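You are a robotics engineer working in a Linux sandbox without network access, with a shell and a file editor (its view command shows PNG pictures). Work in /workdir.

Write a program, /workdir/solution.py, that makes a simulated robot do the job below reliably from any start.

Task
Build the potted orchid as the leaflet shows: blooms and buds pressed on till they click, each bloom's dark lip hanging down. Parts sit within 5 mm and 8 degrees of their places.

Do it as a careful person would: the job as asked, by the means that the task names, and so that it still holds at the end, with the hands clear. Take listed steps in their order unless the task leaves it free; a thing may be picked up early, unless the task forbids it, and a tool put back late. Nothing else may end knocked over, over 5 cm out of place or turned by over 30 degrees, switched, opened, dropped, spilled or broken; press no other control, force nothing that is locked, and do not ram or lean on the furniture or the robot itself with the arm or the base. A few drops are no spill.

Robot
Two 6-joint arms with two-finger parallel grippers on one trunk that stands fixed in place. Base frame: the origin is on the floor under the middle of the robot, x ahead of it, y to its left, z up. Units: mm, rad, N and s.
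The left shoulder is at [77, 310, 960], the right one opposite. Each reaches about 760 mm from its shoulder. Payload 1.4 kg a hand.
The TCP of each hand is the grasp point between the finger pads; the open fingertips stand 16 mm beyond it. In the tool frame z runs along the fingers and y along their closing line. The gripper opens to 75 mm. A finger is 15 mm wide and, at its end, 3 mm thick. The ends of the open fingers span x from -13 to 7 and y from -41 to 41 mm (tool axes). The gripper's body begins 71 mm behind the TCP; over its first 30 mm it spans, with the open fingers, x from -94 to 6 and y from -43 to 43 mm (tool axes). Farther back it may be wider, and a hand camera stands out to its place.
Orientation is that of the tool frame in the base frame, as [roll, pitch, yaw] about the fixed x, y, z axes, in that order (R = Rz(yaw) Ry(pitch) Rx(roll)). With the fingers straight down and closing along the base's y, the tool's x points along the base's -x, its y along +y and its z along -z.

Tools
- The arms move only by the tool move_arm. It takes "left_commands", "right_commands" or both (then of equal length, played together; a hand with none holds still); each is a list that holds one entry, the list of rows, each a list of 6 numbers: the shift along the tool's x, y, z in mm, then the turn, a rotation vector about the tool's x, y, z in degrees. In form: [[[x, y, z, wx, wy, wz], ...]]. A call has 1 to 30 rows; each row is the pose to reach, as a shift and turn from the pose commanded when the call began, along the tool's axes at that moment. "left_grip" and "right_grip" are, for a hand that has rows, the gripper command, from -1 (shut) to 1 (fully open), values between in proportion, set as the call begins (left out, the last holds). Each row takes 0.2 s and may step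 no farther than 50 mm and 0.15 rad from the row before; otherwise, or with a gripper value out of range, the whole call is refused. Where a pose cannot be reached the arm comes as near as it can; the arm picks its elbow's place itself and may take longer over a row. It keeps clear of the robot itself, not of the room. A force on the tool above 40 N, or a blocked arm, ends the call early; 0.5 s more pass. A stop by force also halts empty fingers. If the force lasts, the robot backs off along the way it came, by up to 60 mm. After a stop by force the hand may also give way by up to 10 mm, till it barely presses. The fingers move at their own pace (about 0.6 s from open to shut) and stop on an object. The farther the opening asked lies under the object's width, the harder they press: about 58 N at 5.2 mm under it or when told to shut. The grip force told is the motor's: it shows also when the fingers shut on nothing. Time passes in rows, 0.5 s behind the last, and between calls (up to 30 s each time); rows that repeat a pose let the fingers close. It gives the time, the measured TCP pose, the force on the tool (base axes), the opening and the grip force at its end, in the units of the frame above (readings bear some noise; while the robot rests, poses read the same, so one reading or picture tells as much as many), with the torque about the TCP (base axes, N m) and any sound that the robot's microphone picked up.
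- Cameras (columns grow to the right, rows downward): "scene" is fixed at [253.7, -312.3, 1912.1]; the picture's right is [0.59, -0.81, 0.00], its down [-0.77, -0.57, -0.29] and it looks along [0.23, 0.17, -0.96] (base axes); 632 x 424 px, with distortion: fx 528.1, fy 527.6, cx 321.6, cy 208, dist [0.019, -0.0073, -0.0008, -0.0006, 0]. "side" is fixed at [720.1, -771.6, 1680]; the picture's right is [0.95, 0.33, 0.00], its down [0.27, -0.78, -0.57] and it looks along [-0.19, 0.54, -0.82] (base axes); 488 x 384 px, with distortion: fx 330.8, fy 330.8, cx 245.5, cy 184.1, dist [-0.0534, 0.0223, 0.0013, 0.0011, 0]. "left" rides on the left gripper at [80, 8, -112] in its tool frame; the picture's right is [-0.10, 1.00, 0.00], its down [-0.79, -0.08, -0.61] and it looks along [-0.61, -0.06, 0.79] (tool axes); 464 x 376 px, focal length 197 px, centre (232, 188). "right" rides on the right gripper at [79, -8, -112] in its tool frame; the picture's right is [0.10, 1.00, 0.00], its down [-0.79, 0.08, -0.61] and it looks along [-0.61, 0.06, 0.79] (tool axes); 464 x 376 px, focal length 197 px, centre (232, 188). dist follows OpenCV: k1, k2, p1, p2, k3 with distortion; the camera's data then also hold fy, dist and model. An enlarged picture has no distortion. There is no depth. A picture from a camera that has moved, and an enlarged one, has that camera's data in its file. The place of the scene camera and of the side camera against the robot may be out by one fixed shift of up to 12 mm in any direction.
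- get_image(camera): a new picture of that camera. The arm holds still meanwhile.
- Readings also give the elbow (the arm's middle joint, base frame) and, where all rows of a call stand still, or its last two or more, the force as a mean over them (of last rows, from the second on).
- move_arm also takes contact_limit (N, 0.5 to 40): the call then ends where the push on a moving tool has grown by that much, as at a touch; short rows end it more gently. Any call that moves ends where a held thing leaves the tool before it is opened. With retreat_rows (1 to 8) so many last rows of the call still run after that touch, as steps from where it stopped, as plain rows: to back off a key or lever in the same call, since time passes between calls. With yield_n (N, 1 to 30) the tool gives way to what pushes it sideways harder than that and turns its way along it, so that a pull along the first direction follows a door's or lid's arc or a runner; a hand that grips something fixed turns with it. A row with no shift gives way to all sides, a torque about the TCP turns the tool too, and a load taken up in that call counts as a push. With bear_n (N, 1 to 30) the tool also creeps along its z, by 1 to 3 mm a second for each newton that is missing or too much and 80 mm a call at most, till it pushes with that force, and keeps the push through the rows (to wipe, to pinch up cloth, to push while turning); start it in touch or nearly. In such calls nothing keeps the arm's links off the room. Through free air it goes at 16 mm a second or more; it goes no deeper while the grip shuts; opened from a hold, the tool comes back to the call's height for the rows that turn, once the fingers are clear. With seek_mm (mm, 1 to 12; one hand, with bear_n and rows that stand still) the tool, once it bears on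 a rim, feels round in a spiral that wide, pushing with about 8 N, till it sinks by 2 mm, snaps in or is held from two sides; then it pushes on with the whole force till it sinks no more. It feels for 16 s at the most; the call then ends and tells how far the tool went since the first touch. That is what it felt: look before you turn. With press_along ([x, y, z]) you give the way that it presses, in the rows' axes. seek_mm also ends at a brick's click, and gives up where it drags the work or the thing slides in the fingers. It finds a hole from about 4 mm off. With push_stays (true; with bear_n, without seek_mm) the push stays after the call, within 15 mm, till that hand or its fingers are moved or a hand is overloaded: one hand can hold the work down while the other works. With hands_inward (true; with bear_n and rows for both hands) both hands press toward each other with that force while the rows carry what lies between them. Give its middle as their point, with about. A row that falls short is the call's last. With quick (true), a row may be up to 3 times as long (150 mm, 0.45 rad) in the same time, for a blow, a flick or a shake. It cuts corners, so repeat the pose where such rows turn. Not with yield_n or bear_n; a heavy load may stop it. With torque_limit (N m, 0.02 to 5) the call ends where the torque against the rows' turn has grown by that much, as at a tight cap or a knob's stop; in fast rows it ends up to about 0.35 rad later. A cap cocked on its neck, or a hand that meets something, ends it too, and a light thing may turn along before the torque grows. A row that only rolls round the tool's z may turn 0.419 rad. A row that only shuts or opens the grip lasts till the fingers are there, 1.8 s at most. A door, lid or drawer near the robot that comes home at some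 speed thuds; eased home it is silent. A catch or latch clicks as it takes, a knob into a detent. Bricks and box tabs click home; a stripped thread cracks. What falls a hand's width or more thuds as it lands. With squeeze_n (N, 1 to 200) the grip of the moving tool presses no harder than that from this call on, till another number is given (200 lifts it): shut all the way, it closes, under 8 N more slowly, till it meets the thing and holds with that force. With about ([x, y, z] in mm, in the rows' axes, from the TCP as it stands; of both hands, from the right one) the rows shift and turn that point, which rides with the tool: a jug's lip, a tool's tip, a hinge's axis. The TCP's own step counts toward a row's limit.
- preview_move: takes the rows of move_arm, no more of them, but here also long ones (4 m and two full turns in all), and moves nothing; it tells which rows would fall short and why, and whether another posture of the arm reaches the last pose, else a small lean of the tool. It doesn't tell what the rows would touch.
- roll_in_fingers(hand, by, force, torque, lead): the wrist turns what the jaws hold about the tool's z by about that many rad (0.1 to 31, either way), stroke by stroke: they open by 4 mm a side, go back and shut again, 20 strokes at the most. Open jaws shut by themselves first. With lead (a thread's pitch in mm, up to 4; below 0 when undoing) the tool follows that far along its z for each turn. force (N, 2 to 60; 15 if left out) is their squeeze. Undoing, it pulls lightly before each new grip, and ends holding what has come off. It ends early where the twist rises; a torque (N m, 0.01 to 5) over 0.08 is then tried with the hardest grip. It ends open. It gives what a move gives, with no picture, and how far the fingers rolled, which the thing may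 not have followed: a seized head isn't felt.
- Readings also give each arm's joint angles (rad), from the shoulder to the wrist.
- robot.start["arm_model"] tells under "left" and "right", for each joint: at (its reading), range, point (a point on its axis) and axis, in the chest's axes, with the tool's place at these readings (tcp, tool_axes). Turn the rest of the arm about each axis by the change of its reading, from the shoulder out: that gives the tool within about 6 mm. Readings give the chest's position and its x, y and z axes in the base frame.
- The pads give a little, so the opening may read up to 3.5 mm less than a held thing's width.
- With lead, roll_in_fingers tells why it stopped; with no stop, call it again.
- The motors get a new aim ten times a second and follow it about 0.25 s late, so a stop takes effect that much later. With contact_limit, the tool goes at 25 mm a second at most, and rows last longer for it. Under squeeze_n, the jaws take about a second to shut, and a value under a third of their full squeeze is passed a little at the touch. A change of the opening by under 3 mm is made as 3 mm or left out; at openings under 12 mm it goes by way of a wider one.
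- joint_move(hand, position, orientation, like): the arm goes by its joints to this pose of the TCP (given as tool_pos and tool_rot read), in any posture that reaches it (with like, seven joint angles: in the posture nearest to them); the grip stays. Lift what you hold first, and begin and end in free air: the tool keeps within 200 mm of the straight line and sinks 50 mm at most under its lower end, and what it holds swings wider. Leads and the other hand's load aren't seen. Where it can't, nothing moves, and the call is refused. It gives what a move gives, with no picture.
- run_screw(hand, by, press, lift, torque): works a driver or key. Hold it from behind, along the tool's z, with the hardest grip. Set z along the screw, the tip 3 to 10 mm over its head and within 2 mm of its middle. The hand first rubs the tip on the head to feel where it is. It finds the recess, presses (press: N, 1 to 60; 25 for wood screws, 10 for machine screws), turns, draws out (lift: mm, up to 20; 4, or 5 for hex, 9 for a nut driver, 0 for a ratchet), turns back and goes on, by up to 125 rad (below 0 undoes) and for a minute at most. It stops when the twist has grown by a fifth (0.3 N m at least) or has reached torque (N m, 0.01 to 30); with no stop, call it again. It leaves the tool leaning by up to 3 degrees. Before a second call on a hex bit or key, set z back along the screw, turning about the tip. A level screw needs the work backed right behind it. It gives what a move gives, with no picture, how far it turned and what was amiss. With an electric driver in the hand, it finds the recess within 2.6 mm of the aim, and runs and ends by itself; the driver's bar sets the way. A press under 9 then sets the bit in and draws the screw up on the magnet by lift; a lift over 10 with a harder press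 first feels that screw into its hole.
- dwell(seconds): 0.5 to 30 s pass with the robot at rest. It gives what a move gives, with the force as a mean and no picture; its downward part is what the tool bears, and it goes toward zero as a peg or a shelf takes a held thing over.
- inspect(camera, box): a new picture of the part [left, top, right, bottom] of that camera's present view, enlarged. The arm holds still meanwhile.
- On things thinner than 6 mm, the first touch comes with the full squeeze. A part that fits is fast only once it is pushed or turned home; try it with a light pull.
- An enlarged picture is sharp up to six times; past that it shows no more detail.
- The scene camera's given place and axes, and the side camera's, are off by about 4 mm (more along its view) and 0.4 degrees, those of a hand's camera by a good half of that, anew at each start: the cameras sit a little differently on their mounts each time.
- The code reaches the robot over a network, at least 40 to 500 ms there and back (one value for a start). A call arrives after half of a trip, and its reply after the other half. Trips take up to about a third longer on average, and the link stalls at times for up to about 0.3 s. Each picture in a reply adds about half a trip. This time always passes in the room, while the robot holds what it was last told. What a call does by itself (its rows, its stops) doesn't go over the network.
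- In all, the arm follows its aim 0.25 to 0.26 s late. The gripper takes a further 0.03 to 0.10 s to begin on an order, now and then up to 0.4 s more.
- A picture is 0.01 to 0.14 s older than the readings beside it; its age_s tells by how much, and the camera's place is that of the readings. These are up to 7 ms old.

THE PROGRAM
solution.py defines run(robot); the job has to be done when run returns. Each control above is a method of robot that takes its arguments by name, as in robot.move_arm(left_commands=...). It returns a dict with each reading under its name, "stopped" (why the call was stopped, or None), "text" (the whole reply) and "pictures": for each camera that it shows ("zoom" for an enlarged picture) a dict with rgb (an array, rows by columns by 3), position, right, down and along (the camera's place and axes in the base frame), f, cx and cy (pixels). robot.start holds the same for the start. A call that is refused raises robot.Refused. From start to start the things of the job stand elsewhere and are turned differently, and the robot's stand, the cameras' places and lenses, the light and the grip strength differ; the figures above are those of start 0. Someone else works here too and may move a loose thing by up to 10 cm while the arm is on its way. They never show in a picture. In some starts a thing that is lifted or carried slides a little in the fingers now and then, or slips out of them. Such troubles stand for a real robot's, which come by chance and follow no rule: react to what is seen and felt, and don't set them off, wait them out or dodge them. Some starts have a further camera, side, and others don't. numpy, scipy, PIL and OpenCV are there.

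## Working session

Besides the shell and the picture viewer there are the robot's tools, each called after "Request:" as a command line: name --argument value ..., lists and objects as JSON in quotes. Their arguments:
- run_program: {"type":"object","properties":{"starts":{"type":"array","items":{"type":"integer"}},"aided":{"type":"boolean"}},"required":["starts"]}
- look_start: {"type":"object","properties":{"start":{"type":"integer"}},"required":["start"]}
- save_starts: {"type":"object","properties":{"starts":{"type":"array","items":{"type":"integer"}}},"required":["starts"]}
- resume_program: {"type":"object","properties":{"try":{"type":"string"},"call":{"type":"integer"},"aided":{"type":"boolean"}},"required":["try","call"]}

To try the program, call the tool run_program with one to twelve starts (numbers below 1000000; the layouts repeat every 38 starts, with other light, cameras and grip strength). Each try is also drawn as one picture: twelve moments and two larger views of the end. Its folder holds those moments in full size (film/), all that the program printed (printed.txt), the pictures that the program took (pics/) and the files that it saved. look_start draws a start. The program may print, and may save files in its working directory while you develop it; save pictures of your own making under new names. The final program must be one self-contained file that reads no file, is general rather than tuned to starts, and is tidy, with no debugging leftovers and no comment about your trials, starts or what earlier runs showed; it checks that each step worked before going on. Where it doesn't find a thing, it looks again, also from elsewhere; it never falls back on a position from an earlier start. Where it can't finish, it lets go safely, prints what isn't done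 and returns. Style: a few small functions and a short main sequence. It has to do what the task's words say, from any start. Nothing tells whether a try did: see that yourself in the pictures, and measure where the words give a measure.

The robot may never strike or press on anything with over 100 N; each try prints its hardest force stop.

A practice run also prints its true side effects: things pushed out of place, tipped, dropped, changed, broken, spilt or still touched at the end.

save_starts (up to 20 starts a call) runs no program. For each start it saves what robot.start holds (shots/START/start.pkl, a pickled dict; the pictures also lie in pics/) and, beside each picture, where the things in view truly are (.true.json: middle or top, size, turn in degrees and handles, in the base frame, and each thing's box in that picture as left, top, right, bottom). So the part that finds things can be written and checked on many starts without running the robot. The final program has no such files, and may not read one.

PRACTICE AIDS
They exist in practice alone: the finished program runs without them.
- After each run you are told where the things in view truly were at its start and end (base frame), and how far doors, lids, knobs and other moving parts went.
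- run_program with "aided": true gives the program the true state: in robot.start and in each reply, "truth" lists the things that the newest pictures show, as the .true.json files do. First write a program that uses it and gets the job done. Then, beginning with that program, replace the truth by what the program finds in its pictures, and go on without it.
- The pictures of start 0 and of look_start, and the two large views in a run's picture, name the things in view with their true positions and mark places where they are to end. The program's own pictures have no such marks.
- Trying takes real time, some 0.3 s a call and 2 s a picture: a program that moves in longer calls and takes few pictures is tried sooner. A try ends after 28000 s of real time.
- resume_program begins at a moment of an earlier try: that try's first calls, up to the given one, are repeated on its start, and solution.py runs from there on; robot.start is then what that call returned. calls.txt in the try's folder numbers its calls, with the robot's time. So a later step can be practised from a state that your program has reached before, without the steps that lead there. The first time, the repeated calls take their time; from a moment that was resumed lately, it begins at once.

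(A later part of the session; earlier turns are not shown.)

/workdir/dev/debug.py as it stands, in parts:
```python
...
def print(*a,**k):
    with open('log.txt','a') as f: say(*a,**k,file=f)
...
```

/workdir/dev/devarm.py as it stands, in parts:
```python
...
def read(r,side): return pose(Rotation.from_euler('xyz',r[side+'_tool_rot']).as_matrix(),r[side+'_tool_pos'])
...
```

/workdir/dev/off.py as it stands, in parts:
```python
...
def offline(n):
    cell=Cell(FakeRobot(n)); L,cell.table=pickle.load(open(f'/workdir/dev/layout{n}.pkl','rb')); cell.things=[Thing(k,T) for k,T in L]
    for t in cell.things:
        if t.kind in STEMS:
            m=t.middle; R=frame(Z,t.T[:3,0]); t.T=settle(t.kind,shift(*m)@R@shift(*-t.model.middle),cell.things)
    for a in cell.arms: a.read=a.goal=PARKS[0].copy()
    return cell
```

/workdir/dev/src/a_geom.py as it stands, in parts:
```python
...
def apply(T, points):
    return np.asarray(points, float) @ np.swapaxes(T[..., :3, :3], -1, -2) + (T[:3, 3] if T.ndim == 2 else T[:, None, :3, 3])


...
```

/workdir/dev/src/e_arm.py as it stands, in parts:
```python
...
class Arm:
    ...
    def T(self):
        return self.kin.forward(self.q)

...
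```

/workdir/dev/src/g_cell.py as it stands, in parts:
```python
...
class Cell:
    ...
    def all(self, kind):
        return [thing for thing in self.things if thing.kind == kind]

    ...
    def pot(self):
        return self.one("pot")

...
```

```bash
cd /workdir; cat dev/src/d_find.py; cat dev/debug.py dev/hook.py dev/f11.py dev/off.py
```

```text
# ---------------------------------------------------------------- finding the things on the table

def leaning(*degrees):
    return [np.array([-np.sin(a), 0, np.cos(a)]) for a in np.radians(degrees)]


RESTS = {  # the ways in which a thing can lie: which of its own directions is up
    "long leaf": leaning(3, 10, 18, 28) + [(0, 0.98, 0.18), (0, -0.98, 0.18), (0.21, 0, -0.98)],
    "short leaf": leaning(3, 12, 27, 42) + [(0.08, 0.99, 0.13), (0.08, -0.99, 0.13), (0.55, 0, -0.83)],
    "bloom": [Z] + [(0.57 * np.cos(a), 0.57 * np.sin(a), 0.82) for a in np.radians(range(30, 360, 60))],
    "bud": [(0.985, 0, 0.17), Z], "tall spike": [Z, -Z], "short spike": [Z, -Z]}
LAID = {"long leaf": leaning(18)[0], "short leaf": leaning(27)[0], **{kind: RESTS[kind][0] for kind in ("bloom", "bud", *STEMS)}}
COUNTS = {"pot": 1, "rack": 1, "board": 2, "pad": 2, "bloom": 11, "bud": 2, "long leaf": 2, "short leaf": 2, "tall spike": 1, "short spike": 1}
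SEARCH = {  # for each colour: the least area of a patch (mm2), pixels per mm and step (degrees) of the search
    "soil": (2500, 0.5, 6), "wood": (3000, 0.25, 4), "petal": (250, 0.9, 15), "stem": (150, 0.4, 4), "leaf": (80, 0.5, 10), "bud": (80, 1.2, 20)}
FIXTURES = ("rack", "board", "pad")


class Thing:
    """Something with a pose. It moves with its parent, which is the part that it sits in or the arm that holds it."""

    def __init__(self, kind, local, parent=None):
        self.kind, self.model, self.local, self.parent = kind, MODELS[kind], local, parent

    @property
    def T(self):
        return self.parent.T @ self.local if self.parent else self.local

    @T.setter
    def T(self, T):
        self.local = inv(self.parent.T) @ T if self.parent else T

    def attach(self, parent):
        T, self.parent = self.T, parent
        self.T = T

    @property
    def loose(self):
        return self.kind in RESTS and self.parent is None

    @property
    def middle(self):
        return apply(self.T, self.model.middle)

    @property
    def skin(self):
        return apply(self.T, self.model.skin(self.model.spacing))


def level(up, yaw=0.0):
    """The turn that brings a thing's own direction up to the vertical."""
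    up = unit(up)
    return turn(Z, yaw) @ (turn(np.cross(up, Z), angle(up, Z)) if up[2] > -0.9999 else turn(Y, 180))


def ground(things, points, margin=0.0):
    """The height of the table, or of what lies flat on it, under points."""
    height = np.full(points.shape[:-1], TABLE)
    for thing in things:
        if thing.kind in FIXTURES:
            size, local = thing.model.vertices.max(0), apply(inv(thing.T), points)
            over = (np.abs(local[..., 0]) < size[0] + margin) & (np.abs(local[..., 1]) < size[1] + margin)
            height[over] = np.maximum(height[over], TABLE + size[2])
    return height


def settle(kind, T, things):
    """The pose lowered or raised until the thing rests on what is under it."""
    points = apply(T, MODELS[kind].vertices)
    if kind == "pot" or kind in FIXTURES:
        return shift(z=TABLE - T[2, 3]) @ T
    if "leaf" in kind and T[2, 2] > 0.995 and ground(things, T[None, :3, 3])[0] > TABLE + 14:
        return shift(z=TABLE + 3 - T[2, 3]) @ T
    if "leaf" in kind:
        points = points[points[:, 2] < points[:, 2].min() + 4]
        return shift(z=ground(things, points).min() - points[:, 2].min()) @ T
    if "spike" in kind:
        return shift(z=ground(things, points).max() - points[:, 2].min()) @ T
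    return shift(z=ground(things, T[None, :3, 3])[0] - points[:, 2].min()) @ T


def along_sight(view, kind, T, things):
    """The resting pose that looks the same from this camera."""
    for _ in range(3):
        middle = apply(T, MODELS[kind].middle)
        T = shift(*view.at_height(view.project(middle), apply(settle(kind, T, things), MODELS[kind].middle)[2]) - middle) @ T
    return T


def guesses(view, kinds, point, reach):
    """Resting poses near a point, best first, by how much of a colour their silhouettes explain."""
    colour = MODELS[kinds[0]].colours[0]
    density, step = SEARCH[colour][1:]
    radius = max(MODELS[k].radius for k in kinds) + 6
    wide, stencil = view.crop(point, radius + reach, density), view.crop(point, radius, density)
    evidence = np.where(wide.hidden, 0, 2 * wide.colour(colour) - 0.9).astype(np.float32)
    if colour == "wood":
        evidence[(evidence < 0) & ((np.ptp(wide.rgb, axis=2) > 0.2) | (wide.rgb.mean(2) > 1.4))] = 0
    mark = {"soil": "slot", "petal": "lip"}.get(colour)
    marked = mark and np.where(wide.hidden, 0, 2 * wide.colour(mark) - 0.9).astype(np.float32)
    found = []
    for kind in kinds:
        model = MODELS[kind]
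        for up in RESTS.get(kind, [Z]):
            best = (-np.inf,)
            for yaw in range(0, 360 if kind in RESTS else 180, step):
                T = shift(*point) @ level(up, yaw) @ shift(*-model.middle)
                mask = stencil.paint(model, T, colour).astype(np.float32)
                score = cv2.matchTemplate(evidence, mask - 0.35 * (grow(mask, 2) - mask), cv2.TM_CCORR)
                if mark:
                    score += 4 * cv2.matchTemplate(marked, stencil.paint(model, T, mark).astype(np.float32), cv2.TM_CCORR)
                if score.max() > best[0]:
                    pixel = np.unravel_index(score.argmax(), score.shape)[::-1] + stencil.project(point)
                    best = (score.max(), kind, shift(*wide.at_height(pixel, point[2]) - point) @ T)
            found.append(best)
    return sorted(found, key=lambda guess: -guess[0])


def blobs(view, colour, table):
    """Where on the table a colour is seen: area, middle and radius of each patch (mm), largest first."""
    mask = ((view.colour(colour) > 0.4) & ~view.hidden).astype(np.uint8)
    _, _, stats, centres = cv2.connectedComponentsWithStats(cv2.morphologyEx(mask, cv2.MORPH_CLOSE, np.ones((3, 3))))
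    found = []
    for (x, y, w, h, area), centre in zip(stats[1:], centres[1:]):
        if area > 15 and view.ray(centre)[2] < -0.2:
            point = view.at_height((x + w / 2, y + h / 2), TABLE + (SOIL if colour == "soil" else 15))
            if inside(table, point) > (25 if colour == "wood" else -20):
                found.append((area / view.scale(point) ** 2, point, max(w, h) / 2 / view.scale(point)))
    return sorted(found, key=lambda blob: -blob[0])


def recognise(view, kinds, point, reach, things):
    """The thing of these kinds that lies near a point, and how well it matches (0 to 1)."""
    ranked, options = guesses(view, kinds, point, reach), []
    for score, kind, T in ranked[:3]:
        if score > max(0.7 * ranked[0][0], 0):
            model, T = MODELS[kind], along_sight(view, kind, T, things)
            part = view.crop(apply(T, model.middle), model.radius + 15, 1 if kind in FIXTURES else 3)
            tilt = 5 if kind in RESTS and kind not in STEMS else 0.1
            prior = leeway(T, (8, 8, tilt / 2), (tilt, tilt, 10), model.middle)
            found, = fit([Estimate(model, T, prior, [part])], (8, 6, 4, 3, 3))
            odd = 0.85 if found.T[2, 2] < -0.5 else 1
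            options.append((odd * (found.share + 0.2) * (1 + score / ranked[0][0]) / 2.4, Thing(kind, found.T)))
    return max(options, key=lambda option: option[0], default=(0, None))


def find_colour(view, colour, things, table):
    """Add the things of one colour that a view shows and that are still missing; they are then left out of the view."""
    tried = []
    while len(tried) < 8:
        kinds = [k for k, n in COUNTS.items() if MODELS[k].colours[0] == colour and sum(t.kind == k for t in things) < n]
        fresh = [(point, radius) for area, point, radius in blobs(view, colour, table)
                 if area > SEARCH[colour][0] and all(np.linalg.norm(point - p) > 3 for p in tried)]
        if not fresh or not kinds:
            return
        point, radius = fresh[0]
        size = max(MODELS[k].radius for k in kinds)
        match, thing = recognise(view, kinds, point, np.clip(max(radius - 0.4 * size, size - radius), 10, 250), things)
        if match > 0.55:
            things.append(thing)
            view.hide(thing.model, thing.T, 1.5 * view.scale(point))
        else:
            tried.append(point)


def find_things(view, things, table):
    """Add what is missing from a list of things."""
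    for thing in things:
        if thing.kind not in FIXTURES:
            view.hide(thing.model, thing.T, (15 if thing.kind == "leaflet" else 8 if thing.parent else 3) * view.scale(thing.middle))
    for colour in SEARCH:
        find_colour(view.copy() if colour == "wood" else view, colour, things, table)


def inside(table, points):
    """How far points lie inside the table's edges."""
    return np.minimum(points[..., :2] - table[0], table[1] - points[..., :2]).min(-1)


def find_table(view):
    """The table's corners (least and greatest x and y): a light top of known size that stands square to the robot."""
    xs, ys = np.arange(150.0, 800, 2), np.arange(-760.0, 760, 2)
    pixels = view.project(box(xs, ys, [TABLE])).reshape(len(xs), len(ys), 2)
    grey = np.ma.masked_invalid(np.log(sample(cv2.GaussianBlur(view.rgb.mean(2), (0, 0), 1.5), pixels, np.nan) + 0.05))
    row = np.ma.median((grey[4:] - grey[:-4])[:150, 150:-150], axis=1).filled(0).argmax() + 2
    across = np.abs(np.ma.median((grey[:, 4:] - grey[:, :-4])[row + 10:], axis=0).filled(0))
    across = cv2.blur(across[None], (7, 1))[0]
    column = (across[:-TABLE_SIZE[1] // 2] + across[TABLE_SIZE[1] // 2:]).argmax() + 2
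    return np.array([xs[row], ys[column]]) + [(0, 0), TABLE_SIZE]


def find_leaflet(view):
    """The leaflet's pose, by its fine print on a light ground."""
    part = view.crop(np.array([800, 0, 850.0]), 520, 0.9)
    grey = part.rgb.mean(2)
    paper = cv2.morphologyEx(grey, cv2.MORPH_CLOSE, np.ones((7, 7)))
    plain = np.ptp(part.rgb, axis=2) < 0.25 * paper
    ink = ((paper - grey > 0.1 * paper) & (paper > 0.7) & plain & ~part.hidden).astype(np.float32)
    printed = cv2.morphologyEx(ink, cv2.MORPH_CLOSE, np.ones((45, 45)))
    evidence = cv2.GaussianBlur(np.where(part.hidden, 0, 2 * printed - 0.6).astype(np.float32), (0, 0), 4)
    face = np.array([(0.504 * h, y, 0.864 * h) for h in np.linspace(14, 283, 11) for y in np.linspace(-196, 196, 15)])
    best = np.array([780, 0, 0.0])
    for spans in ((240, 260, 48), (30, 36, 8), (8, 8, 2)):
        trials = best + box(*[np.linspace(-s, s, 15) for s in spans])
        turned = face[:, 0] + 1j * face[:, 1]
        flat = turned * np.exp(1j * np.radians(trials[:, 2:])) + trials[:, :1] + 1j * trials[:, 1:2]
        points = np.stack([flat.real, flat.imag, TABLE + face[:, 2] + 0 * flat.real], -1)
        best = trials[sample(evidence, part.project(points.reshape(-1, 3)).reshape(len(trials), -1, 2)).sum(1).argmax()]
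    return Thing("leaflet", shift(best[0], best[1], TABLE) @ turn(Z, best[2]))


# ================= dev only
import pickle,time,json,os,traceback
from PIL import Image
np.set_printoptions(precision=2,suppress=True,linewidth=200)
say=print
def print(*a,**k):
    with open('log.txt','a') as f: say(*a,**k,file=f)
class Counted:
    def __init__(s,robot,n=0): s.r=robot; s.n=n; s.start=robot.start; s.Refused=robot.Refused; s.truth=robot.start.get('truth'); s.last=robot.start; s.pics=0; R[0]=s
    def __getattr__(s,name):
        def f(**k):
            r=getattr(s.r,name)(**k); s.n+=1; s.last=r if 't' in r and name!='inspect' else s.last; s.pics+=name=='inspect'
            if r.get('truth') and r['pictures']: s.truth=r['truth']
            for line in r['text'].split('\n'):
                if name!='inspect' and not line.startswith(('t:','left_','right_','chest')) and 'joints allow' not in line and line.strip(): print('  [%d] TXT'%s.n,line[:200])
            return r
        return f
R=[None]
class _P(pickle.Pickler):
    def persistent_id(s,o):
        if isinstance(o,type) and globals().get(o.__name__) is o and not o.__module__.startswith(('scipy','numpy','PIL')): return ('c',o.__name__)
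        if isinstance(o,Counted): return ('r',0)
        if isinstance(o,Model):
            for k,m in MODELS.items():
                if m is o: return ('m',k)
        if isinstance(o,Seat): return ('s',SEATS.index(o))
def checkpoint(cell,name,extra=None):
    cell.extra=extra; cell.n=cell.robot.n; lenses=cell.lenses
    cell.lenses={k:dict(v,rgb=np.zeros((*v['rgb'].shape[:2],0),np.uint8)) for k,v in lenses.items()}
    with open(name+'.pkl','wb') as f: _P(f).dump(cell)
    cell.lenses=lenses
    print('CHECKPOINT',name,'call',cell.n,'t',round(cell.robot.last['t']),'pics',cell.robot.pics,'cpu',round(time.process_time()),'real',round(time.time()-T00))
T00=time.time()
def restore(path,robot=None):
    r=robot and Counted(robot)
    class U(pickle.Unpickler):
        def persistent_load(s,p): return globals()[p[1]] if p[0]=='c' else r if p[0]=='r' else MODELS[p[1]] if p[0]=='m' else SEATS[p[1]]
    cell=U(open(path,'rb')).load()
    if r: r.n=cell.n
    return cell
def overlay(estimates,j):
    view=estimates[0].views[j]; img=np.clip(view.rgb*150,0,255).astype(np.uint8).copy()
    for e,col in zip(estimates,((255,255,0),(0,255,255),(255,0,0))):
        a,n,c=outline(e.views[j],e.model,e.T,4)
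        for x,y in np.round(e.views[j].project(apply(e.T,a))).astype(int):
            if 0<=x<img.shape[1] and 0<=y<img.shape[0]: img[y,x]=col
    cv2.putText(img,' '.join('%.2f'%e.share for e in estimates),(3,14),0,0.5,(255,255,0),1)
    return img
def save_fit(estimates,name):
    ims=[overlay(estimates,j) for j in range(len(estimates[0].views))]; h=max(i.shape[0] for i in ims)
    Image.fromarray(np.concatenate([np.pad(i,((0,h-i.shape[0]),(0,0),(0,0))) for i in ims],1)).save(name+'.jpg',quality=85)
def rel(A,B): return twist(inv(A)@B)*[1,1,1,57.3,57.3,57.3]
def snap(cell,arm,point,radius,name):
    v=cell.photo(arm,point,radius); Image.fromarray(np.clip(v.rgb*150,0,255).astype(np.uint8)).save(name+'.jpg',quality=88); return v


DEPTH=[0]
def brief(a):
    if isinstance(a,Arm): return a.side
    if isinstance(a,Thing): return '%s@%s'%(a.kind,a.middle.round().astype(int))
    if isinstance(a,Seat): return '#%d %s'%(SEATS.index(a),a.kind)
    if isinstance(a,(list,tuple)) and len(a)<4: return '['+','.join(filter(None,map(brief,a)))+']'
    if isinstance(a,(str,int,bool,np.integer,np.bool_)): return str(a)
    if isinstance(a,float): return '%.1f'%a
    if isinstance(a,np.ndarray) and a.shape==(4,4): return 'T%s'%a[:3,3].round()
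    if isinstance(a,Station): return 'S%s'%a.poses[0,:3,3].round()
    return ''
def note(*a): print(' '*DEPTH[0]+'[%d|%d]'%(R[0].n,R[0].last['t']),*a)
def traced(name,result=False):
    f=globals()[name]
    @functools.wraps(f)
    def g(*a,**k):
        note(name,*filter(None,map(brief,a))); DEPTH[0]+=1; c=time.process_time()
        try:
            r=f(*a,**k)
            if result: note('->',brief(r),'cpu %.1f'%(time.process_time()-c))
            return r
        except Trouble as e:
            if not getattr(e,'told',0): note('TROUBLE',e); e.told=1
            raise
        finally: DEPTH[0]-=1
    globals()[name]=g
for _n in 'calibrate place_pot make_room build_step recover search sweep examine grasp check_hold lay_down move_aside drag_pot put_in regrip release'.split(): traced(_n)
for _n in 'choose_pot_place find_stopover pinch check_seat watch'.split(): traced(_n,True)
_refine=refine; LAST=[None]
def refine(estimates):
    LAST[0]=_refine(estimates); return LAST[0]
_locate=locate
def locate(cell,things,views):
    before=[t.T for t in things]; name='f%04d'%R[0].n
    if KEEP:
        with open(name+'.pk','wb') as f: _P(f).dump(([(t.kind,t.T,brief(t.parent)) for t in cell.things],[cell.things.index(t) for t in things],[(np.clip(v.rgb*120,0,255).astype(np.uint8),v.f,v.centre,v.camera,v.depth.astype(np.float16),v.doubt) for v in views],[(a.T,a.width) for a in cell.arms]))
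    ok=_locate(cell,things,views); es=cell.estimates(things,views)
    last=LAST[0] if len(LAST[0])==len(things) and ok and np.allclose(LAST[0][0].T,things[0].T) else fit(es,(3,))
    save_fit(last,name)
    note('locate',ok,*['%s %.2f %s'%(t.kind,e.share,rel(b,t.T).round(1)) for t,e,b in zip(things,last,before)])
    return ok
KEEP=False
_offset=Seat.offset
def _off(s,thing,base):
    r=_offset(s,thing,base); note('   offset %.1f %.1f %.1fdeg'%r,rel(base.T@s.T,thing.T).round(1)); return r
Seat.offset=_off
_grip=Arm.grip
def _g(s,width,force=200):
    _grip(s,width,force)
    if not width: note('shut',s.side,force,'N width',s.width)
Arm.grip=_g
def _moved(name):
    f=getattr(Arm,name)
    def g(s,T,*a,**k):
        f(s,T,*a,**k); note(name,s.side,a[2:3] if name=='wiggle' else '','miss',(s.T[:3,3]-T[:3,3]).round(1),'%.1fdeg'%gap(s.T,T)[1],'F',R[0].last[s.side+'_contact_force'])
    setattr(Arm,name,g)
for _n in 'approach wiggle enter'.split(): _moved(_n)
_take=Arm.take
def _t(s,thing):
    _take(s,thing); note('take',s.side,thing.kind,'tcp in thing',inv(thing.local)[:3,3].round(1),'z',inv(thing.local)[:3,2],'y',inv(thing.local)[:3,1],'tilt %.0f'%angle(s.T[:3,2],-Z))
Arm.take=_t
_attempt=attempt
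def attempt(cell,step,*details,**k):
    checkpoint(cell,'c_'+step.__name__+''.join('%02d'%SEATS.index(d) for d in details))
    return _attempt(cell,step,*details,**k)
def guarded(f,*a):
    try: f(*a)
    except Exception: print(traceback.format_exc()); say(traceback.format_exc()[-600:])
    say('calls',R[0].n,'t',R[0].last['t'],'pics',R[0].pics,'cpu',round(time.process_time()),'real',round(time.time()-T00))
_run=run
def run(robot): guarded(_run,Counted(robot))
LIMIT=dict(troubles=4,real=2700,seen=0)
_recover=recover
def recover(cell):
    LIMIT['seen']+=1
    if LIMIT['seen']>LIMIT['troubles']: raise RuntimeError('too many troubles')
    _recover(cell)
_attempt2=attempt
def attempt(cell,step,*details,**k):
    if time.time()-T00>LIMIT['real']: checkpoint(cell,'c_end'); raise RuntimeError('time')
    return _attempt2(cell,step,*details,**k)
TRACE=[]
_send=Arm.send
def _s(s,poses,**k):
    try: _send(s,poses,**k)
    finally: TRACE.append((R[0].n,s.side,s.nominal.inverse(np.array(poses))[0].astype(np.float32),s.read,s.width,R[0].last[s.side+'_contact_force']))
Arm.send=_s
_guarded=guarded
def guarded(f,*a):
    _guarded(f,*a); pickle.dump(TRACE,open('trace.pkl','wb'))
"""Planner dry run: python dev/f11.py starts"""
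exec(open('/workdir/dev/off.py').read())
def mv(cell,thing,goal,*a):
    t=time.time(); st=find_stopover(cell,thing,goal,*a); c,arm,k=best_grasp(cell,thing,st); g=grasps_of(thing.kind)
    print('    stopover',thing.kind,thing.middle,'up',thing.T[2,:3],arm.side,'cost %.1f w %.0f'%(c,g.width[k]),'->',apply(st.poses[0],thing.model.middle),'%.0fs'%(time.time()-t),flush=True); thing.T=st.poses[0]
for n in map(int,sys.argv[1:]):
    cell=offline(n); t0=time.time()
    if cell.pot.T[0,0]<0: cell.pot.T=cell.pot.T@turn(Z,180)
    place=choose_pot_place(cell); plant=finished_plant(place); track=pot_track(cell.pot.T,place); print('START',n,place[:2,3])
    for thing in [t for t in cell.things if t.loose]:
        last=max(i for i,s in enumerate(SEATS) if s.kind==thing.kind); future=plant[:last+1]
        later=Station(thing.T,LIFT,cell.space(without=[thing,cell.pot],more=future))
        if in_track(thing,track) or np.isinf(cheapest(cell.arms,lambda arm:rank_grasps(arm,thing.kind,later))[0]):
            print('   clear',in_track(thing,track))
            try: mv(cell,thing,seat_station(cell.table,SEATS[last],future),track,future)
            except Trouble as e: print('   TROUBLE',e,thing.kind,thing.middle)
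    cell.pot.T=place
    for seat in SEATS:
        t=time.time(); goal=seat_station(cell.table,seat,[x for x in cell.things if x.parent or x.kind=='pot'])
        try:
          for _ in range(4):
            opts=[(*best_grasp(cell,x,goal),x) for x in cell.all(seat.kind) if x.loose]
            c,arm,k,thing=min(opts,key=lambda o:o[0])
            if c<np.inf: break
            mv(cell,thing,goal)
        except Trouble as e: print('   TROUBLE',e)
        g=grasps_of(seat.kind); print('  ',seat.kind,thing.middle,'up',thing.T[2,:3],arm.side,'cost %.1f w %.0f'%(c,g.width[k]),'z',g.T[k][:3,2],'%.0fs'%(time.time()-t),sum(o[0]<np.inf for o in opts),len(opts),flush=True)
        thing.parent=cell.all(seat.base)[0]; thing.local=seat.T
    print('time',time.time()-t0)
exec(open('/workdir/dev/common.py').read())
class FakeRobot:
    def __init__(s,n): s.start=pickle.load(open(f'/workdir/shots/{n}/start.pkl','rb'))
def offline(n):
    cell=Cell(FakeRobot(n)); L,cell.table=pickle.load(open(f'/workdir/dev/layout{n}.pkl','rb')); cell.things=[Thing(k,T) for k,T in L]
    for t in cell.things:
        if t.kind in STEMS:
            m=t.middle; R=frame(Z,t.T[:3,0]); t.T=settle(t.kind,shift(*m)@R@shift(*-t.model.middle),cell.things)
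    for a in cell.arms: a.read=a.goal=PARKS[0].copy()
    return cell
```

```bash
cd /workdir; cat dev/src/c_vision.py; cat dev/x9.py; cat dev/g7.py | head -60
```

```text
# ---------------------------------------------------------------- fitting models to pictures

PIXEL_CENTRE = 0.5
EDGE_WEIGHT = 0.25
FAR = 1e4


class View:
    """An undistorted picture, its camera, maps of how well each pixel matches a colour, and the depth of what is in the way."""

    def __init__(self, picture, white, camera=None):
        self.rgb = picture["rgb"].astype(np.float32) / np.float32(white)
        self.f, self.centre = picture["f"], np.array([picture["cx"], picture["cy"]]) - PIXEL_CENTRE
        self.camera = camera_of(picture) if camera is None else camera
        self.doubt = np.array([0.7, 0.7, 0.7, 0.003, 0.003, 0.003])
        self.shape = self.rgb.shape[:2]
        self.depth = np.full(self.shape, FAR, np.float32)
        self.maps, self.blur = {}, 1.0

    @property
    def hidden(self):
        return self.depth < FAR

    def project(self, points):
        c = apply(inv(self.camera), points)
        return c[..., :2] / np.maximum(c[..., 2:], 5.0) * self.f + self.centre

    def ray(self, pixels):
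        p = (np.asarray(pixels, float) - self.centre) / self.f
        return unit(np.concatenate([p, np.ones_like(p[..., :1])], -1)) @ self.camera[:3, :3].T

    def at_height(self, pixels, z):
        ray, eye = self.ray(pixels), self.camera[:3, 3]
        return eye + ray * ((z - eye[2]) / ray[..., 2:])

    def distance(self, points):
        return np.maximum((points - self.camera[:3, 3]) @ self.camera[:3, 2], 20.0)

    def scale(self, point):
        """Pixels per mm at a point."""
        return self.f / self.distance(point)

    def colour(self, name):
        if name not in self.maps:
            r, g, b = cv2.split(cv2.GaussianBlur(self.rgb, (0, 0), self.blur))
            self.maps[name] = np.clip(COLOURS[name](r, g, b), 0, 1).astype(np.float32)
        return self.maps[name]

    def copy(self):
        twin = copy.copy(self)
        twin.depth = self.depth.copy()
        return twin

    def crop(self, point, radius, density=np.inf):
        """The surroundings of a point, at no more than that many pixels per mm."""
        k = min(1.0, density / self.scale(point))
        half = int(radius * self.scale(point)) + 1
        corner = np.round(self.project(point)).astype(int) - half
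        move, size = np.float32(np.c_[np.eye(2), -corner]), (2 * half, 2 * half)
        part, n = copy.copy(self), max(int(2 * half * k), 4)
        part.rgb = cv2.resize(cv2.warpAffine(self.rgb, move, size), (n, n), interpolation=cv2.INTER_AREA)
        part.depth = cv2.resize(cv2.warpAffine(self.depth, move, size, flags=cv2.INTER_NEAREST), (n, n), interpolation=cv2.INTER_NEAREST)
        part.f, part.centre = self.f * n / size[0], (self.centre - corner + 0.5) * n / size[0] - 0.5
        part.shape, part.maps, part.blur = (n, n), {}, max(self.blur * k, 0.3)
        return part

    def paint(self, model, T, colour=None):
        """The silhouette of a model, or of its pieces of one colour."""
        image = np.zeros(self.shape, np.uint8)
        pixels = np.round(np.clip(self.project(apply(T, model.vertices)), -4000, 4000) * 16).astype(np.int32)
        for piece, name in model.pieces:
            if colour in (None, name):
                cv2.fillConvexPoly(image, cv2.convexHull(pixels[piece]), 1, shift=4)
        return image

    def hide(self, model, T, border=3):
        """Leave out all that a model's silhouette covers."""
        self.depth[grow(self.paint(model, T), border) > 0] = 0

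    def cover(self, points, spacing):
        """Leave out what lies behind a surface, given as points that far apart."""
        pixels, distance = np.round(self.project(points)).astype(int), self.distance(points)
        inside = (pixels >= 0).all(1) & (pixels < self.shape[::-1]).all(1) & (distance > 30)
        if inside.any():
            layer = np.full(self.shape, FAR, np.float32)
            np.minimum.at(layer, (pixels[inside, 1], pixels[inside, 0]), distance[inside])
            size = 2 * int(0.8 * spacing * self.f / np.median(distance[inside])) + 3
            self.depth = np.minimum(self.depth, cv2.erode(layer, np.ones((size, size))))

    def cover_balls(self, balls):
        layer = np.full(self.shape, FAR, np.float32)
        for ball in balls[np.argsort(-self.distance(balls[:, :3]))]:
            distance, pixel = self.distance(ball[:3]), np.clip(self.project(ball[:3]), -9000, 9000)
            if distance > 20 + ball[3]:
                cv2.circle(layer, pixel.astype(int).tolist(), int(ball[3] * self.f / distance) + 1, distance - ball[3], -1)
        self.depth = np.minimum(self.depth, layer)


def camera_of(picture):
    return pose(Rotation.from_matrix(np.c_[picture["right"], picture["down"], picture["along"]]).as_matrix(), picture["position"])


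def grow(mask, pixels):
    return cv2.dilate(mask, np.ones((2 * int(pixels) + 1,) * 2, np.uint8))


def grey_of(rgb):
    """The colour that this camera gives to grey things."""
    x = rgb[::4, ::4].reshape(-1, 3).astype(float)
    x = x[x.sum(1) > np.percentile(x.sum(1), 45)]
    grey = np.median(x, 0)
    for limit in (0.2, 0.1, 0.06):
        tint = np.ptp(x / grey, axis=1) / (x / grey).mean(1)
        grey = np.median(x[tint <= max(limit, np.percentile(tint, 10))], 0)
    return grey


def mosaic(tiles):
    """One picture from enlargements that share a camera."""
    f = max(t["f"] for t in tiles)
    spans = np.array([(np.array([(0, 0), t["rgb"].shape[1::-1]]) - [t["cx"], t["cy"]]) * f / t["f"] for t in tiles])
    low, high = spans[:, 0].min(0), spans[:, 1].max(0)
    rgb = np.zeros((*(high - low).astype(int)[::-1], 3), np.uint8)
    for t, span in zip(tiles, spans):
        k = f / t["f"]
        move = np.c_[np.eye(2) * k, span[0] - low + PIXEL_CENTRE * (k - 1)]
        cv2.warpAffine(t["rgb"], move, rgb.shape[1::-1], rgb, cv2.INTER_LINEAR, cv2.BORDER_TRANSPARENT)
    seams = rgb.max(2) == 0
    rgb[seams] = cv2.dilate(rgb, np.ones((5, 5)))[seams]
    return dict(tiles[0], rgb=rgb, f=f, cx=-low[0], cy=-low[1])


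def sample(image, pixels, outside=0):
    p = pixels.astype(np.float32).reshape(len(pixels), -1, 2)
    return cv2.remap(image, p[..., 0], p[..., 1], cv2.INTER_LINEAR, borderValue=outside).reshape(pixels.shape[:-1] + image.shape[2:])


def outline(view, model, T, spacing=5.0):
    """Points on the visible borders of a model's colours, in its own frame, with their outward normals and colours."""
    pixels = np.clip(view.project(apply(T, model.vertices)), -4000, 4000)
    found = [(np.zeros((0, 3)), np.zeros((0, 2)), np.zeros(0, str))]
    for colour in model.colours:
        hulls = [piece[cv2.convexHull(pixels[piece].astype(np.float32), returnPoints=False)[:, 0]]
                 for piece, name in model.pieces if name == colour]
        a, b = np.concatenate(hulls), np.concatenate([np.roll(h, -1) for h in hulls])
        step = pixels[b] - pixels[a]
        run = np.r_[0, np.cumsum(np.linalg.norm(step, axis=1))]
        at = np.arange(spacing / 2, run[-1], max(spacing, run[-1] / 6000))
        if len(at):
            k = np.searchsorted(run, at) - 1
            local = model.vertices[a[k]] + (model.vertices[b[k]] - model.vertices[a[k]]) * ((at - run[k]) / (run[k + 1] - run[k]))[:, None]
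            point, normal = view.project(apply(T, local)), unit(step[k, ::-1] * [1, -1])
            ahead = np.minimum(sample(view.depth, point + 3 * normal), sample(view.depth, point - 3 * normal))
            keep = (sample(view.paint(model, T, colour), point + 2.2 * normal, 1) == 0) & (ahead > view.distance(apply(T, local)) - 2)
            for other in model.covers.get(colour, ()):
                keep &= sample(view.paint(model, T, other), point - 2 * normal) == 0
            found.append((local[keep], normal[keep], np.full(keep.sum(), colour)))
    return [np.concatenate(v) for v in zip(*found)]


def find_edges(view, points, normals, colours, reach):
    """How far along each normal the colour really ends (pixels), and how clearly."""
    steps = np.arange(-reach - 4, reach + 5, dtype=float)
    lines = view.project(points)[:, None] + normals[:, None] * steps[:, None]
    value = np.zeros(lines.shape[:2], np.float32)
    for name in set(colours):
        value[colours == name] = sample(view.colour(name), lines[colours == name])
    drop = (value[:, :-8] + value[:, 1:-7] + value[:, 2:-6] - value[:, 6:-2] - value[:, 7:-1] - value[:, 8:]) / 3
    drop += 0.5 * (value[:, 3:-5] - value[:, 5:-3])
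    blind = sample(view.depth, lines) < view.distance(points)[:, None] - 2
    drop[blind[:, :-8] | blind[:, 8:]] = 0
    best = np.argmax(drop * (1 - 0.4 * (steps[4:-4] / reach) ** 2), 1)
    rows = np.arange(len(points))
    near = best[:, None] + np.arange(9)
    rgb = sample(view.rgb, lines[rows[:, None], near])
    slope = np.maximum(np.einsum("nkc,nc->nk", np.diff(rgb, axis=1), rgb[:, 7] - rgb[:, 1]), 0) ** 2
    middle = slope @ (np.arange(8) - 3.5) / (slope.sum(1) + 1e-12)
    return steps[4:-4][best] + middle, drop[rows, best]


class Estimate:
    """The pose of a model as some views show it.

    prior is the information matrix of the first guess, in the model's frame. The guess moves along with the estimate base, if any.
    """

    def __init__(self, model, T, prior, views, base=None):
        self.model, self.T, self.prior, self.views, self.base = model, T, prior, views, base
        self.first = inv(base.T) @ T if base else T
        self.share, self.covariance = 0.0, inv(prior)

    @property
    def guess(self):
        return self.base.T @ self.first if self.base else self.first


class Edges:
    """The edges of one estimate in one view, as terms of a least-squares fit."""

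    def __init__(self, estimate, view, reach):
        self.estimate, self.view, self.reach = estimate, view, reach
        self.local, self.normal, colour = outline(view, estimate.model, estimate.T)
        if len(self.local):
            points = apply(estimate.T, self.local)
            offset, clear = find_edges(view, points, self.normal, colour, reach)
            self.target, self.clear = np.sum(view.project(points) * self.normal, 1) + offset, clear > 0.3

    def terms(self):
        """Information and pull for the model's and the camera's twist, with the outline free to swell a little."""
        view, T = self.view, self.estimate.T
        M = inv(view.camera) @ T
        c = apply(M, self.local)
        miss = self.target - np.sum(view.project(apply(T, self.local)) * self.normal, 1)
        slope = np.c_[self.normal, -np.sum(self.normal * c[:, :2], 1) / c[:, 2]] * (view.f / c[:, 2:])
        own = slope @ M[:3, :3]
        jac = np.c_[own, np.cross(self.local, own), -slope, -np.cross(c, slope), miss, np.ones(len(c))]
        weight = self.clear / (1 + (miss / max(self.reach / 3, 1.0)) ** 2) ** 2 * EDGE_WEIGHT
        self.hits = self.clear & (np.abs(miss) < np.maximum(1.5, 0.5 * view.f / c[:, 2]))
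        A = jac.T @ (jac * weight[:, None])
        A = A[:13, :13] - np.outer(A[13, :13], A[13, :13]) / (A[13, 13] + 4)
        return A[:12, :12], A[:12, 12]


def fit(estimates, reaches, moved=None):
    """Move the estimates onto their edges. All have the same views, each masked its own way; a base comes first. The cameras may shift a little."""
    cameras = [view.camera for view in estimates[0].views]
    for estimate in estimates:
        estimate.views = [copy.copy(view) for view in estimate.views]
        for view, camera in zip(estimate.views, moved or cameras):
            view.camera = camera
    prior = block_diag(*[e.prior for e in estimates], *[np.diag(view.doubt ** -2.0) for view in estimates[0].views])
    links = np.eye(len(prior))
    for i, estimate in enumerate(estimates):
        if estimate.base:
            links[6 * i:6 * i + 6, :6] = -adjoint(inv(estimate.first))
    for reach in reaches:
        edges = {(i, j + len(estimates)): Edges(e, view, reach) for i, e in enumerate(estimates) for j, view in enumerate(e.views)}
        edges = {key: edge for key, edge in edges.items() if len(edge.local) >= 6}
        for _ in range(3):
            back = [inv(e.T) @ e.guess for e in estimates] + [inv(v.camera) @ C for v, C in zip(estimates[0].views, cameras)]
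            information, pull = links.T @ prior @ links, links.T @ prior @ np.concatenate([twist(T) for T in back])
            for (i, j), edge in edges.items():
                rows = np.r_[6 * i:6 * i + 6, 6 * j:6 * j + 6]
                A, b = edge.terms()
                information[np.ix_(rows, rows)] += A
                pull[rows] += b
            steps = [untwist(v) for v in np.linalg.solve(information, pull).reshape(-1, 6)]
            for estimate, step in zip(estimates, steps):
                estimate.T = estimate.T @ step
                for view, move in zip(estimate.views, steps[len(estimates):]):
                    view.camera = view.camera @ move
    for i, estimate in enumerate(estimates):
        hits = np.concatenate([edge.hits for key, edge in edges.items() if key[0] == i] + [np.zeros(6)])
        estimate.share, estimate.covariance = hits.mean(), inv(information)[6 * i:6 * i + 6, 6 * i:6 * i + 6]
    return estimates


def leeway(T, mm, degrees, about=(0, 0, 0)):
    """Information matrix, in the frame T, of a point of it known to mm and a turn known to degrees (base axes)."""
    to_base = np.kron(np.eye(2), T[:3, :3])
    to_base[:3, 3:] = T[:3, :3] @ np.cross(np.eye(3), about).T
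    sigma = np.r_[np.broadcast_to(mm, 3), np.radians(np.broadcast_to(degrees, 3))]
    return to_base.T @ np.diag(sigma ** -2.0) @ to_base


def slide(view, model, T, reach_mm, twists=(0,)):
    """The pose whose silhouette matches best among those shifted across the line of sight and turned about it."""
    middle = apply(T, model.middle)
    sight, scale = unit(middle - view.camera[:3, 3]), view.scale(middle)
    k = min(1.0, 1.2 / scale)
    pad = int(reach_mm * scale * k) + 2

    def small(image):
        return cv2.resize(image.astype(np.float32), None, fx=k, fy=k, interpolation=cv2.INTER_AREA)

    seen = {c: cv2.copyMakeBorder(small(np.where(view.depth < view.distance(middle), 0, view.colour(c) - 0.3)), pad, pad, pad, pad, cv2.BORDER_CONSTANT, value=0)
            for c in model.colours}
    far = np.hypot(*np.mgrid[-pad:pad + 1, -pad:pad + 1]) / pad
    best = (-np.inf, T)
    for degrees in twists:
        U = shift(*middle) @ turn(sight, degrees) @ shift(*-middle) @ T
        total = 0
        for c in model.colours:
            mask = small(view.paint(model, U, c))
            ring = cv2.dilate(mask, np.ones((5, 5), np.uint8)) - mask
            total = total + cv2.matchTemplate(seen[c], mask - 0.5 * ring, cv2.TM_CCORR) / np.sqrt(mask.sum() + 20)
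        total = total * (1 - 0.2 * far ** 2)
        row, col = np.unravel_index(np.argmax(total), total.shape)
        if total[row, col] > best[0]:
            ray = view.ray(view.project(middle) + (np.array([col, row]) - pad) / k)
            eye, swing = view.camera[:3, 3], np.cross(sight, ray)
            best = (total[row, col], shift(*eye) @ untwist(np.r_[0, 0, 0, swing]) @ shift(*-eye) @ U)
    return best[1]


def soften(cell,arms,seat):
    arm=arms[0]; thing=arm.held; base=cell.one(seat.base)
    for f in (6,3,1):
        arm.send([arm.command]*3,**{arm.side+'_grip':-1,'squeeze_n':f}); note('soft',f,arm.width,R[0].last[arm.side+'_grasp_force'])
        sight_seat(cell,arms,seat,thing); seat.offset(thing,base)
def unload(cell,arms,seat):
    arm=arms[0]; thing=arm.held; base=cell.one(seat.base)
    for _ in range(6):
        if seat.offset(thing,base)[1]>2.9: break
        arm.straight(shift(*base.T[:3,2]*1.5)@arm.aim,0.6); sight_seat(cell,arms,seat,thing)
MODE=[soften]
_work=work_in
def work_in(cell,arms,seat,variant):
    _work(cell,arms,seat,variant)
    if seat.base!='pot': MODE[0](cell,arms,seat)
def go_on(cell):
    for a in cell.arms: a.setbacks=[]
    for i,seat in enumerate(SEATS[5:12]):
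        MODE[0]=(soften,unload)[i%2]; note('MODE',MODE[0].__name__)
        attempt(cell,build_step,seat,tries=2)
    for seat in SEATS[12:]:
        MODE[0]=unload
        attempt(cell,build_step,seat,tries=2)
def run(robot):
    cell=restore('/workdir/runs/032_start7/c_build_step05.pkl',robot)
    guarded(go_on,cell)
exec(open('/workdir/dev/off.py').read())
import glob
cell=offline(3); K={a.side:a.nominal for a in cell.arms}
def levers(kin,q):
    T,p,ax=kin.chain(q); p,ax,T=p[0],ax[0],T[0]
    pts=np.array([(p[1]+p[2])/2,(p[2]+p[3])/2,p[4],apply(T,-130*Z)]); m=np.array([1.2,1.0,0.6,0.8]); first=[1,2,3,5]
    return np.array([sum(m[k]*9.8*(np.cross(pts[k]-p[j],-Z)@ax[j])/1000 for k in range(4) if j<=first[k]) for j in range(6)])
for run in sorted(glob.glob('/workdir/runs/03[2-9]*/trace.pkl')+glob.glob('/workdir/runs/026*/trace.pkl')):
  tr=pickle.load(open(run,'rb'))
  for side in SIDES:
    rows=[[] for _ in range(6)]; prev=None
    for n,s,cmd,read,w,F in tr:
        if s!=side: continue
        if prev is not None and len(cmd)>2:
            tau=levers(K[side],read); c=np.r_[[prevc],cmd]
            for j in range(6):
                d=np.diff(c[:,j]); nz=np.flatnonzero(np.abs(d)>2e-4)
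                if not len(nz): continue
                sg=np.sign(d[nz[-1]]); rev=[i for i in nz if np.sign(d[i])!=sg]; run_=abs(c[-1,j]-c[rev[-1]+1 if rev else 0,j])
                if run_>0.085 and np.abs(d[nz[-1]])<0.03: rows[j].append((sg,tau[j],(cmd[-1,j]-read[j])*1000))
        prev,prevc=read,cmd[-1]
    out=[]
    for j in range(6):
        r=np.array(rows[j])
        if len(r)<15: continue
        A=np.c_[r[:,0],r[:,0]*np.abs(r[:,1]),r[:,1],np.ones(len(r))][:,[0,3] if j in(0,5) else [0,1,2,3]]
        x=least_squares(lambda x:A@x-r[:,2],np.zeros(A.shape[1]),loss='soft_l1',f_scale=4).x; e=A@x-r[:,2]
        A0=A[:,[0,-1]]; x0=least_squares(lambda x:A0@x-r[:,2],np.zeros(2),loss='soft_l1',f_scale=4).x
        out.append('J%d %s|%.1f (%.0f %.0f|%.1f)'%(j+1,' '.join('%.1f'%v for v in x),1.48*np.median(np.abs(e)),*x0,1.48*np.median(np.abs(A0@x0-r[:,2]))))
    if out: print(run[14:24],side[0],len(rows[1]),'  '.join(out))
print(levers(K['left'],np.array([1.12,1.04,1.38,-.93,2.69,1.48])),levers(K['left'],np.array([0,.1,1.7,1.3,1.57,0])))
```

```bash
cd /workdir; for n in 5 11 12 13 14 15 16 17 18 19; do cp runs/034_start$n/layout.pkl dev/layout$n.pkl; done; ls runs/034_start14 runs/034_start14/pics | head -30; cat dev/x10.py; cat > /tmp/a.py <<'E'
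exec(open('/workdir/dev/off.py').read())
for n in range(20):
    c=offline(n); r=c.all('rack')
    v=apply(r[0].T,r[0].model.vertices) if r else np.zeros((1,3))
    print(n,c.table[0],c.table[1,1],'rack x %.0f..%.0f  y %.0f..%.0f'%(v[:,0].min(),v[:,0].max(),v[:,1].min(),v[:,1].max()),'pot',c.pot.T[:2,3].round(),'yaw %.0f'%np.degrees(np.arctan2(c.pot.T[1,0],c.pot.T[0,0])),len(c.things))
E
python /tmp/a.py; python dev/g7.py
```

```text
runs/034_start14:
calls.txt
film
film.png
layout.pkl
pics
printed.txt
solution.py

runs/034_start14/pics:
000_left.json
000_left.png
000_right.json
000_right.png
000_scene.json
000_scene.png
000_side.json
000_side.png
004_zoom.json
004_zoom.png
006_zoom.json
006_zoom.png
007_zoom.json
007_zoom.png
008_zoom.json
008_zoom.png
009_zoom.json
009_zoom.png
010_zoom.json
010_zoom.png


def run(robot):
    cell=Cell(Counted(robot)); prepare(cell)
    pickle.dump(([(t.kind,t.T) for t in cell.things],cell.table),open('layout.pkl','wb'))
    say({k:len(cell.all(k)) for k in COUNTS if len(cell.all(k))!=COUNTS[k]},cell.table[0].round())
0 [ 344. -648.] 532.0 rack x 393..466  y -179..70 pot [633. -43.] yaw 114 26
1 [ 342. -588.] 592.0 rack x 393..465  y -123..126 pot [621.  76.] yaw 1 26
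2 [ 256. -590.] 590.0 rack x 304..380  y -140..110 pot [487.  -3.] yaw 175 25
3 [ 292. -636.] 544.0 rack x 343..431  y -175..78 pot [576. -94.] yaw 41 26
4 [ 292. -538.] 642.0 rack x 338..410  y -75..175 pot [593. 111.] yaw 47 25
5 [ 204. -568.] 612.0 rack x 249..321  y -114..135 pot [473.  44.] yaw 20 26
6 [ 304. -626.] 554.0 rack x 336..422  y -171..81 pot [594. -46.] yaw -0 26
7 [ 252. -608.] 572.0 rack x 302..375  y -129..120 pot [578. -58.] yaw 89 25
8 [ 290. -624.] 556.0 rack x 358..431  y -156..93 pot [595. -50.] yaw 173 24
9 [ 198. -642.] 538.0 rack x 244..317  y -176..74 pot [506. -87.] yaw 18 24
10 [ 208. -540.] 640.0 rack x 257..331  y -75..175 pot [520.  22.] yaw 112 24
11 [ 308. -530.] 650.0 rack x 350..423  y -67..182 pot [615.  48.] yaw 1 26
12 [ 248. -550.] 630.0 rack x 294..367  y -83..166 pot [562.  37.] yaw 25 26
13 [ 254. -592.] 588.0 rack x 280..354  y -132..118 pot [519.  26.] yaw 12 26
14 [ 154. -634.] 546.0 rack x 376..464  y -172..81 pot [608. -59.] yaw -89 26
15 [ 334. -538.] 642.0 rack x 383..455  y -76..173 pot [632.  77.] yaw -86 26
16 [ 252. -606.] 574.0 rack x 276..369  y -142..112 pot [560. -73.] yaw 12 26
17 [ 248. -574.] 606.0 rack x 284..361  y -118..132 pot [523.  44.] yaw -62 26
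18 [ 258. -584.] 596.0 rack x 284..363  y -124..127 pot [555. -23.] yaw 8 26
19 [ 252. -580.] 600.0 rack x 297..370  y -124..125 pot [526.  59.] yaw 51 26
026_start2 l 13 J4 6.2 9.1 -2.1 2.5|4.6 (13 -0|7.0)
026_start2 r 39 J1 0.6 1.7|13.0 (1 2|13.0)  J2 -45.2 7.4 13.9 -51.5|18.9 (63 38|29.5)  J3 1313.9 -259.5 -238.2 1201.6|17.3 (126 118|48.1)  J4 -21.9 132.5 329.3 -297.6|58.5 (13 -144|180.6)  J5 -53.3 286.5 18.0 5.8|48.2 (2 -5|26.4)  J6 -17.1 21.8|117.7 (-17 22|117.7)
026_start3 l 20 J2 1.9 2.4 -0.6 2.4|2.8 (23 -1|6.1)  J3 31.4 -3.0 1.1 -10.6|3.8 (17 -5|4.2)
026_start3 r 70 J1 5.8 -0.2|2.1 (6 -0|2.1)  J2 5.7 1.9 -0.3 0.6|3.2 (22 -1|4.7)  J3 -3.1 3.9 1.6 -10.6|4.2 (15 -3|4.5)  J4 10.8 8.1 -2.6 1.3|3.4 (13 0|3.7)  J5 13.5 2.6 -1.1 0.5|4.4 (14 1|4.3)  J6 11.3 1.1|3.2 (11 1|3.2)
026_start6 l 19 J1 8.3 2.0|3.5 (8 2|3.5)  J2 3.0 2.4 -0.7 0.5|4.7 (21 -2|9.2)  J3 -29.4 8.9 -8.2 40.0|5.4 (17 -3|8.1)  J4 13.5 8.1 11.5 -6.6|6.0 (17 0|7.2)
026_start6 r 41 J1 64.4 -58.0|114.6 (64 -58|114.6)  J2 50.1 0.6 -3.3 -6.2|84.7 (53 -34|88.3)  J3 -245.2 70.9 121.7 -524.2|56.4 (136 113|60.0)  J4 1.9 28.5 1.1 15.7|44.5 (21 15|47.3)  J5 39.9 -99.5 -55.4 -0.4|41.5 (27 7|42.5)  J6 14.2 6.1|35.2 (14 6|35.2)
026_start7 l 34 J1 7.8 -1.3|3.4 (8 -1|3.4)  J2 3.1 2.1 -0.8 1.9|4.0 (20 -4|6.6)  J3 -12.5 6.1 0.8 -7.4|5.0 (18 -3|6.4)  J4 7.1 11.3 1.7 1.9|5.0 (13 4|7.1)  J5 14.8 -3.2 -1.2 -1.4|5.0 (14 -2|5.1)
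026_start7 r 53 J1 5.4 -0.6|2.8 (5 -1|2.8)  J2 6.0 2.2 -0.7 2.7|3.8 (19 0|7.4)  J3 -9.9 5.6 -3.1 11.5|4.0 (17 -5|4.1)  J4 8.0 12.1 4.9 -0.3|8.3 (17 3|9.2)  J5 16.9 -1.3 -13.0 -0.7|4.4 (18 -1|4.9)  J6 12.3 -0.9|3.5 (12 -1|3.5)
032_start3 l 69 J1 5.9 2.4|2.2 (6 2|2.2)  J2 4.7 2.1 -0.6 2.8|2.9 (20 -1|5.7)  J3 0.7 3.1 -1.1 0.6|3.8 (15 -5|3.9)  J4 9.7 6.9 -2.4 2.1|6.1 (14 0|7.1)  J5 14.8 -3.3 -5.7 -0.7|3.5 (14 -0|3.6)  J6 9.8 0.9|4.6 (10 1|4.6)
032_start3 r 65 J1 6.2 0.3|1.7 (6 0|1.7)  J2 4.0 2.2 -0.5 0.4|3.5 (21 -1|6.3)  J3 19.1 -0.6 0.3 -5.1|4.6 (16 -3|4.6)  J4 12.3 4.2 1.8 0.5|5.2 (15 1|5.5)  J5 13.5 3.3 -14.7 -2.0|2.7 (14 -2|4.3)  J6 10.7 -0.4|4.2 (11 -0|4.2)
032_start6 l 20 J1 6.8 -0.3|2.6 (7 -0|2.6)  J2 10.9 1.7 -1.1 8.4|3.9 (24 1|6.2)  J3 -20.0 7.6 -0.2 -4.9|4.0 (18 -6|5.2)  J4 11.0 7.0 7.5 -3.9|4.0 (15 0|5.9)
032_start6 r 55 J1 4.7 0.4|2.4 (5 0|2.4)  J2 9.1 1.7 -1.2 7.6|3.2 (25 -3|4.5)  J3 27.8 -2.6 1.1 -7.5|4.1 (15 -2|4.2)  J4 8.5 10.6 -0.8 0.3|4.7 (14 -1|5.7)  J5 12.9 3.8 -8.9 0.0|4.8 (13 -0|4.6)  J6 9.3 0.2|3.0 (9 0|3.0)
032_start7 l 60 J1 6.5 0.7|2.5 (7 1|2.5)  J2 1.2 2.5 -0.3 0.7|4.0 (19 1|8.9)  J3 -16.8 6.9 -5.5 24.0|4.3 (18 -4|4.8)  J4 9.4 6.4 3.5 -0.3|5.6 (13 1|5.5)  J5 14.1 -1.1 1.1 0.6|4.4 (14 1|4.5)  J6 10.1 -0.2|4.1 (10 -0|4.1)
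032_start7 r 84 J1 6.1 -1.3|2.4 (6 -1|2.4)  J2 6.7 2.0 -0.5 2.1|4.3 (23 -1|7.3)  J3 -2.6 4.0 -4.3 17.7|5.5 (17 -3|5.9)  J4 7.5 12.6 6.7 -4.3|5.1 (14 -1|6.1)  J5 13.4 15.3 -8.8 -1.1|3.2 (15 -2|4.1)  J6 12.7 -2.7|4.4 (13 -3|4.4)
033_start7 l 53 J1 6.6 0.4|3.4 (7 0|3.4)  J2 4.0 2.1 -0.5 2.6|5.1 (17 3|9.3)  J3 -9.4 5.3 -2.6 10.1|6.4 (16 -3|7.3)  J4 10.7 5.0 1.7 0.3|5.2 (13 1|4.9)  J5 13.7 4.1 -1.6 -0.0|4.5 (14 0|4.2)  J6 10.9 -1.4|3.6 (11 -1|3.6)
033_start7 r 44 J1 6.6 -0.9|2.6 (7 -1|2.6)  J2 6.4 2.1 -0.7 0.1|4.2 (17 -1|8.8)  J3 6.0 2.6 -1.1 1.3|4.4 (18 -4|5.6)  J4 6.3 11.2 2.3 0.6|5.4 (12 1|9.8)  J5 15.7 -5.6 -10.7 0.7|3.6 (14 1|4.8)  J6 13.6 -3.0|4.3 (14 -3|4.3)
[ 0.   11.97  5.28  1.43  0.01 -0.34] [ 0.    5.41  4.64 -0.06 -0.   -0.  ]
```

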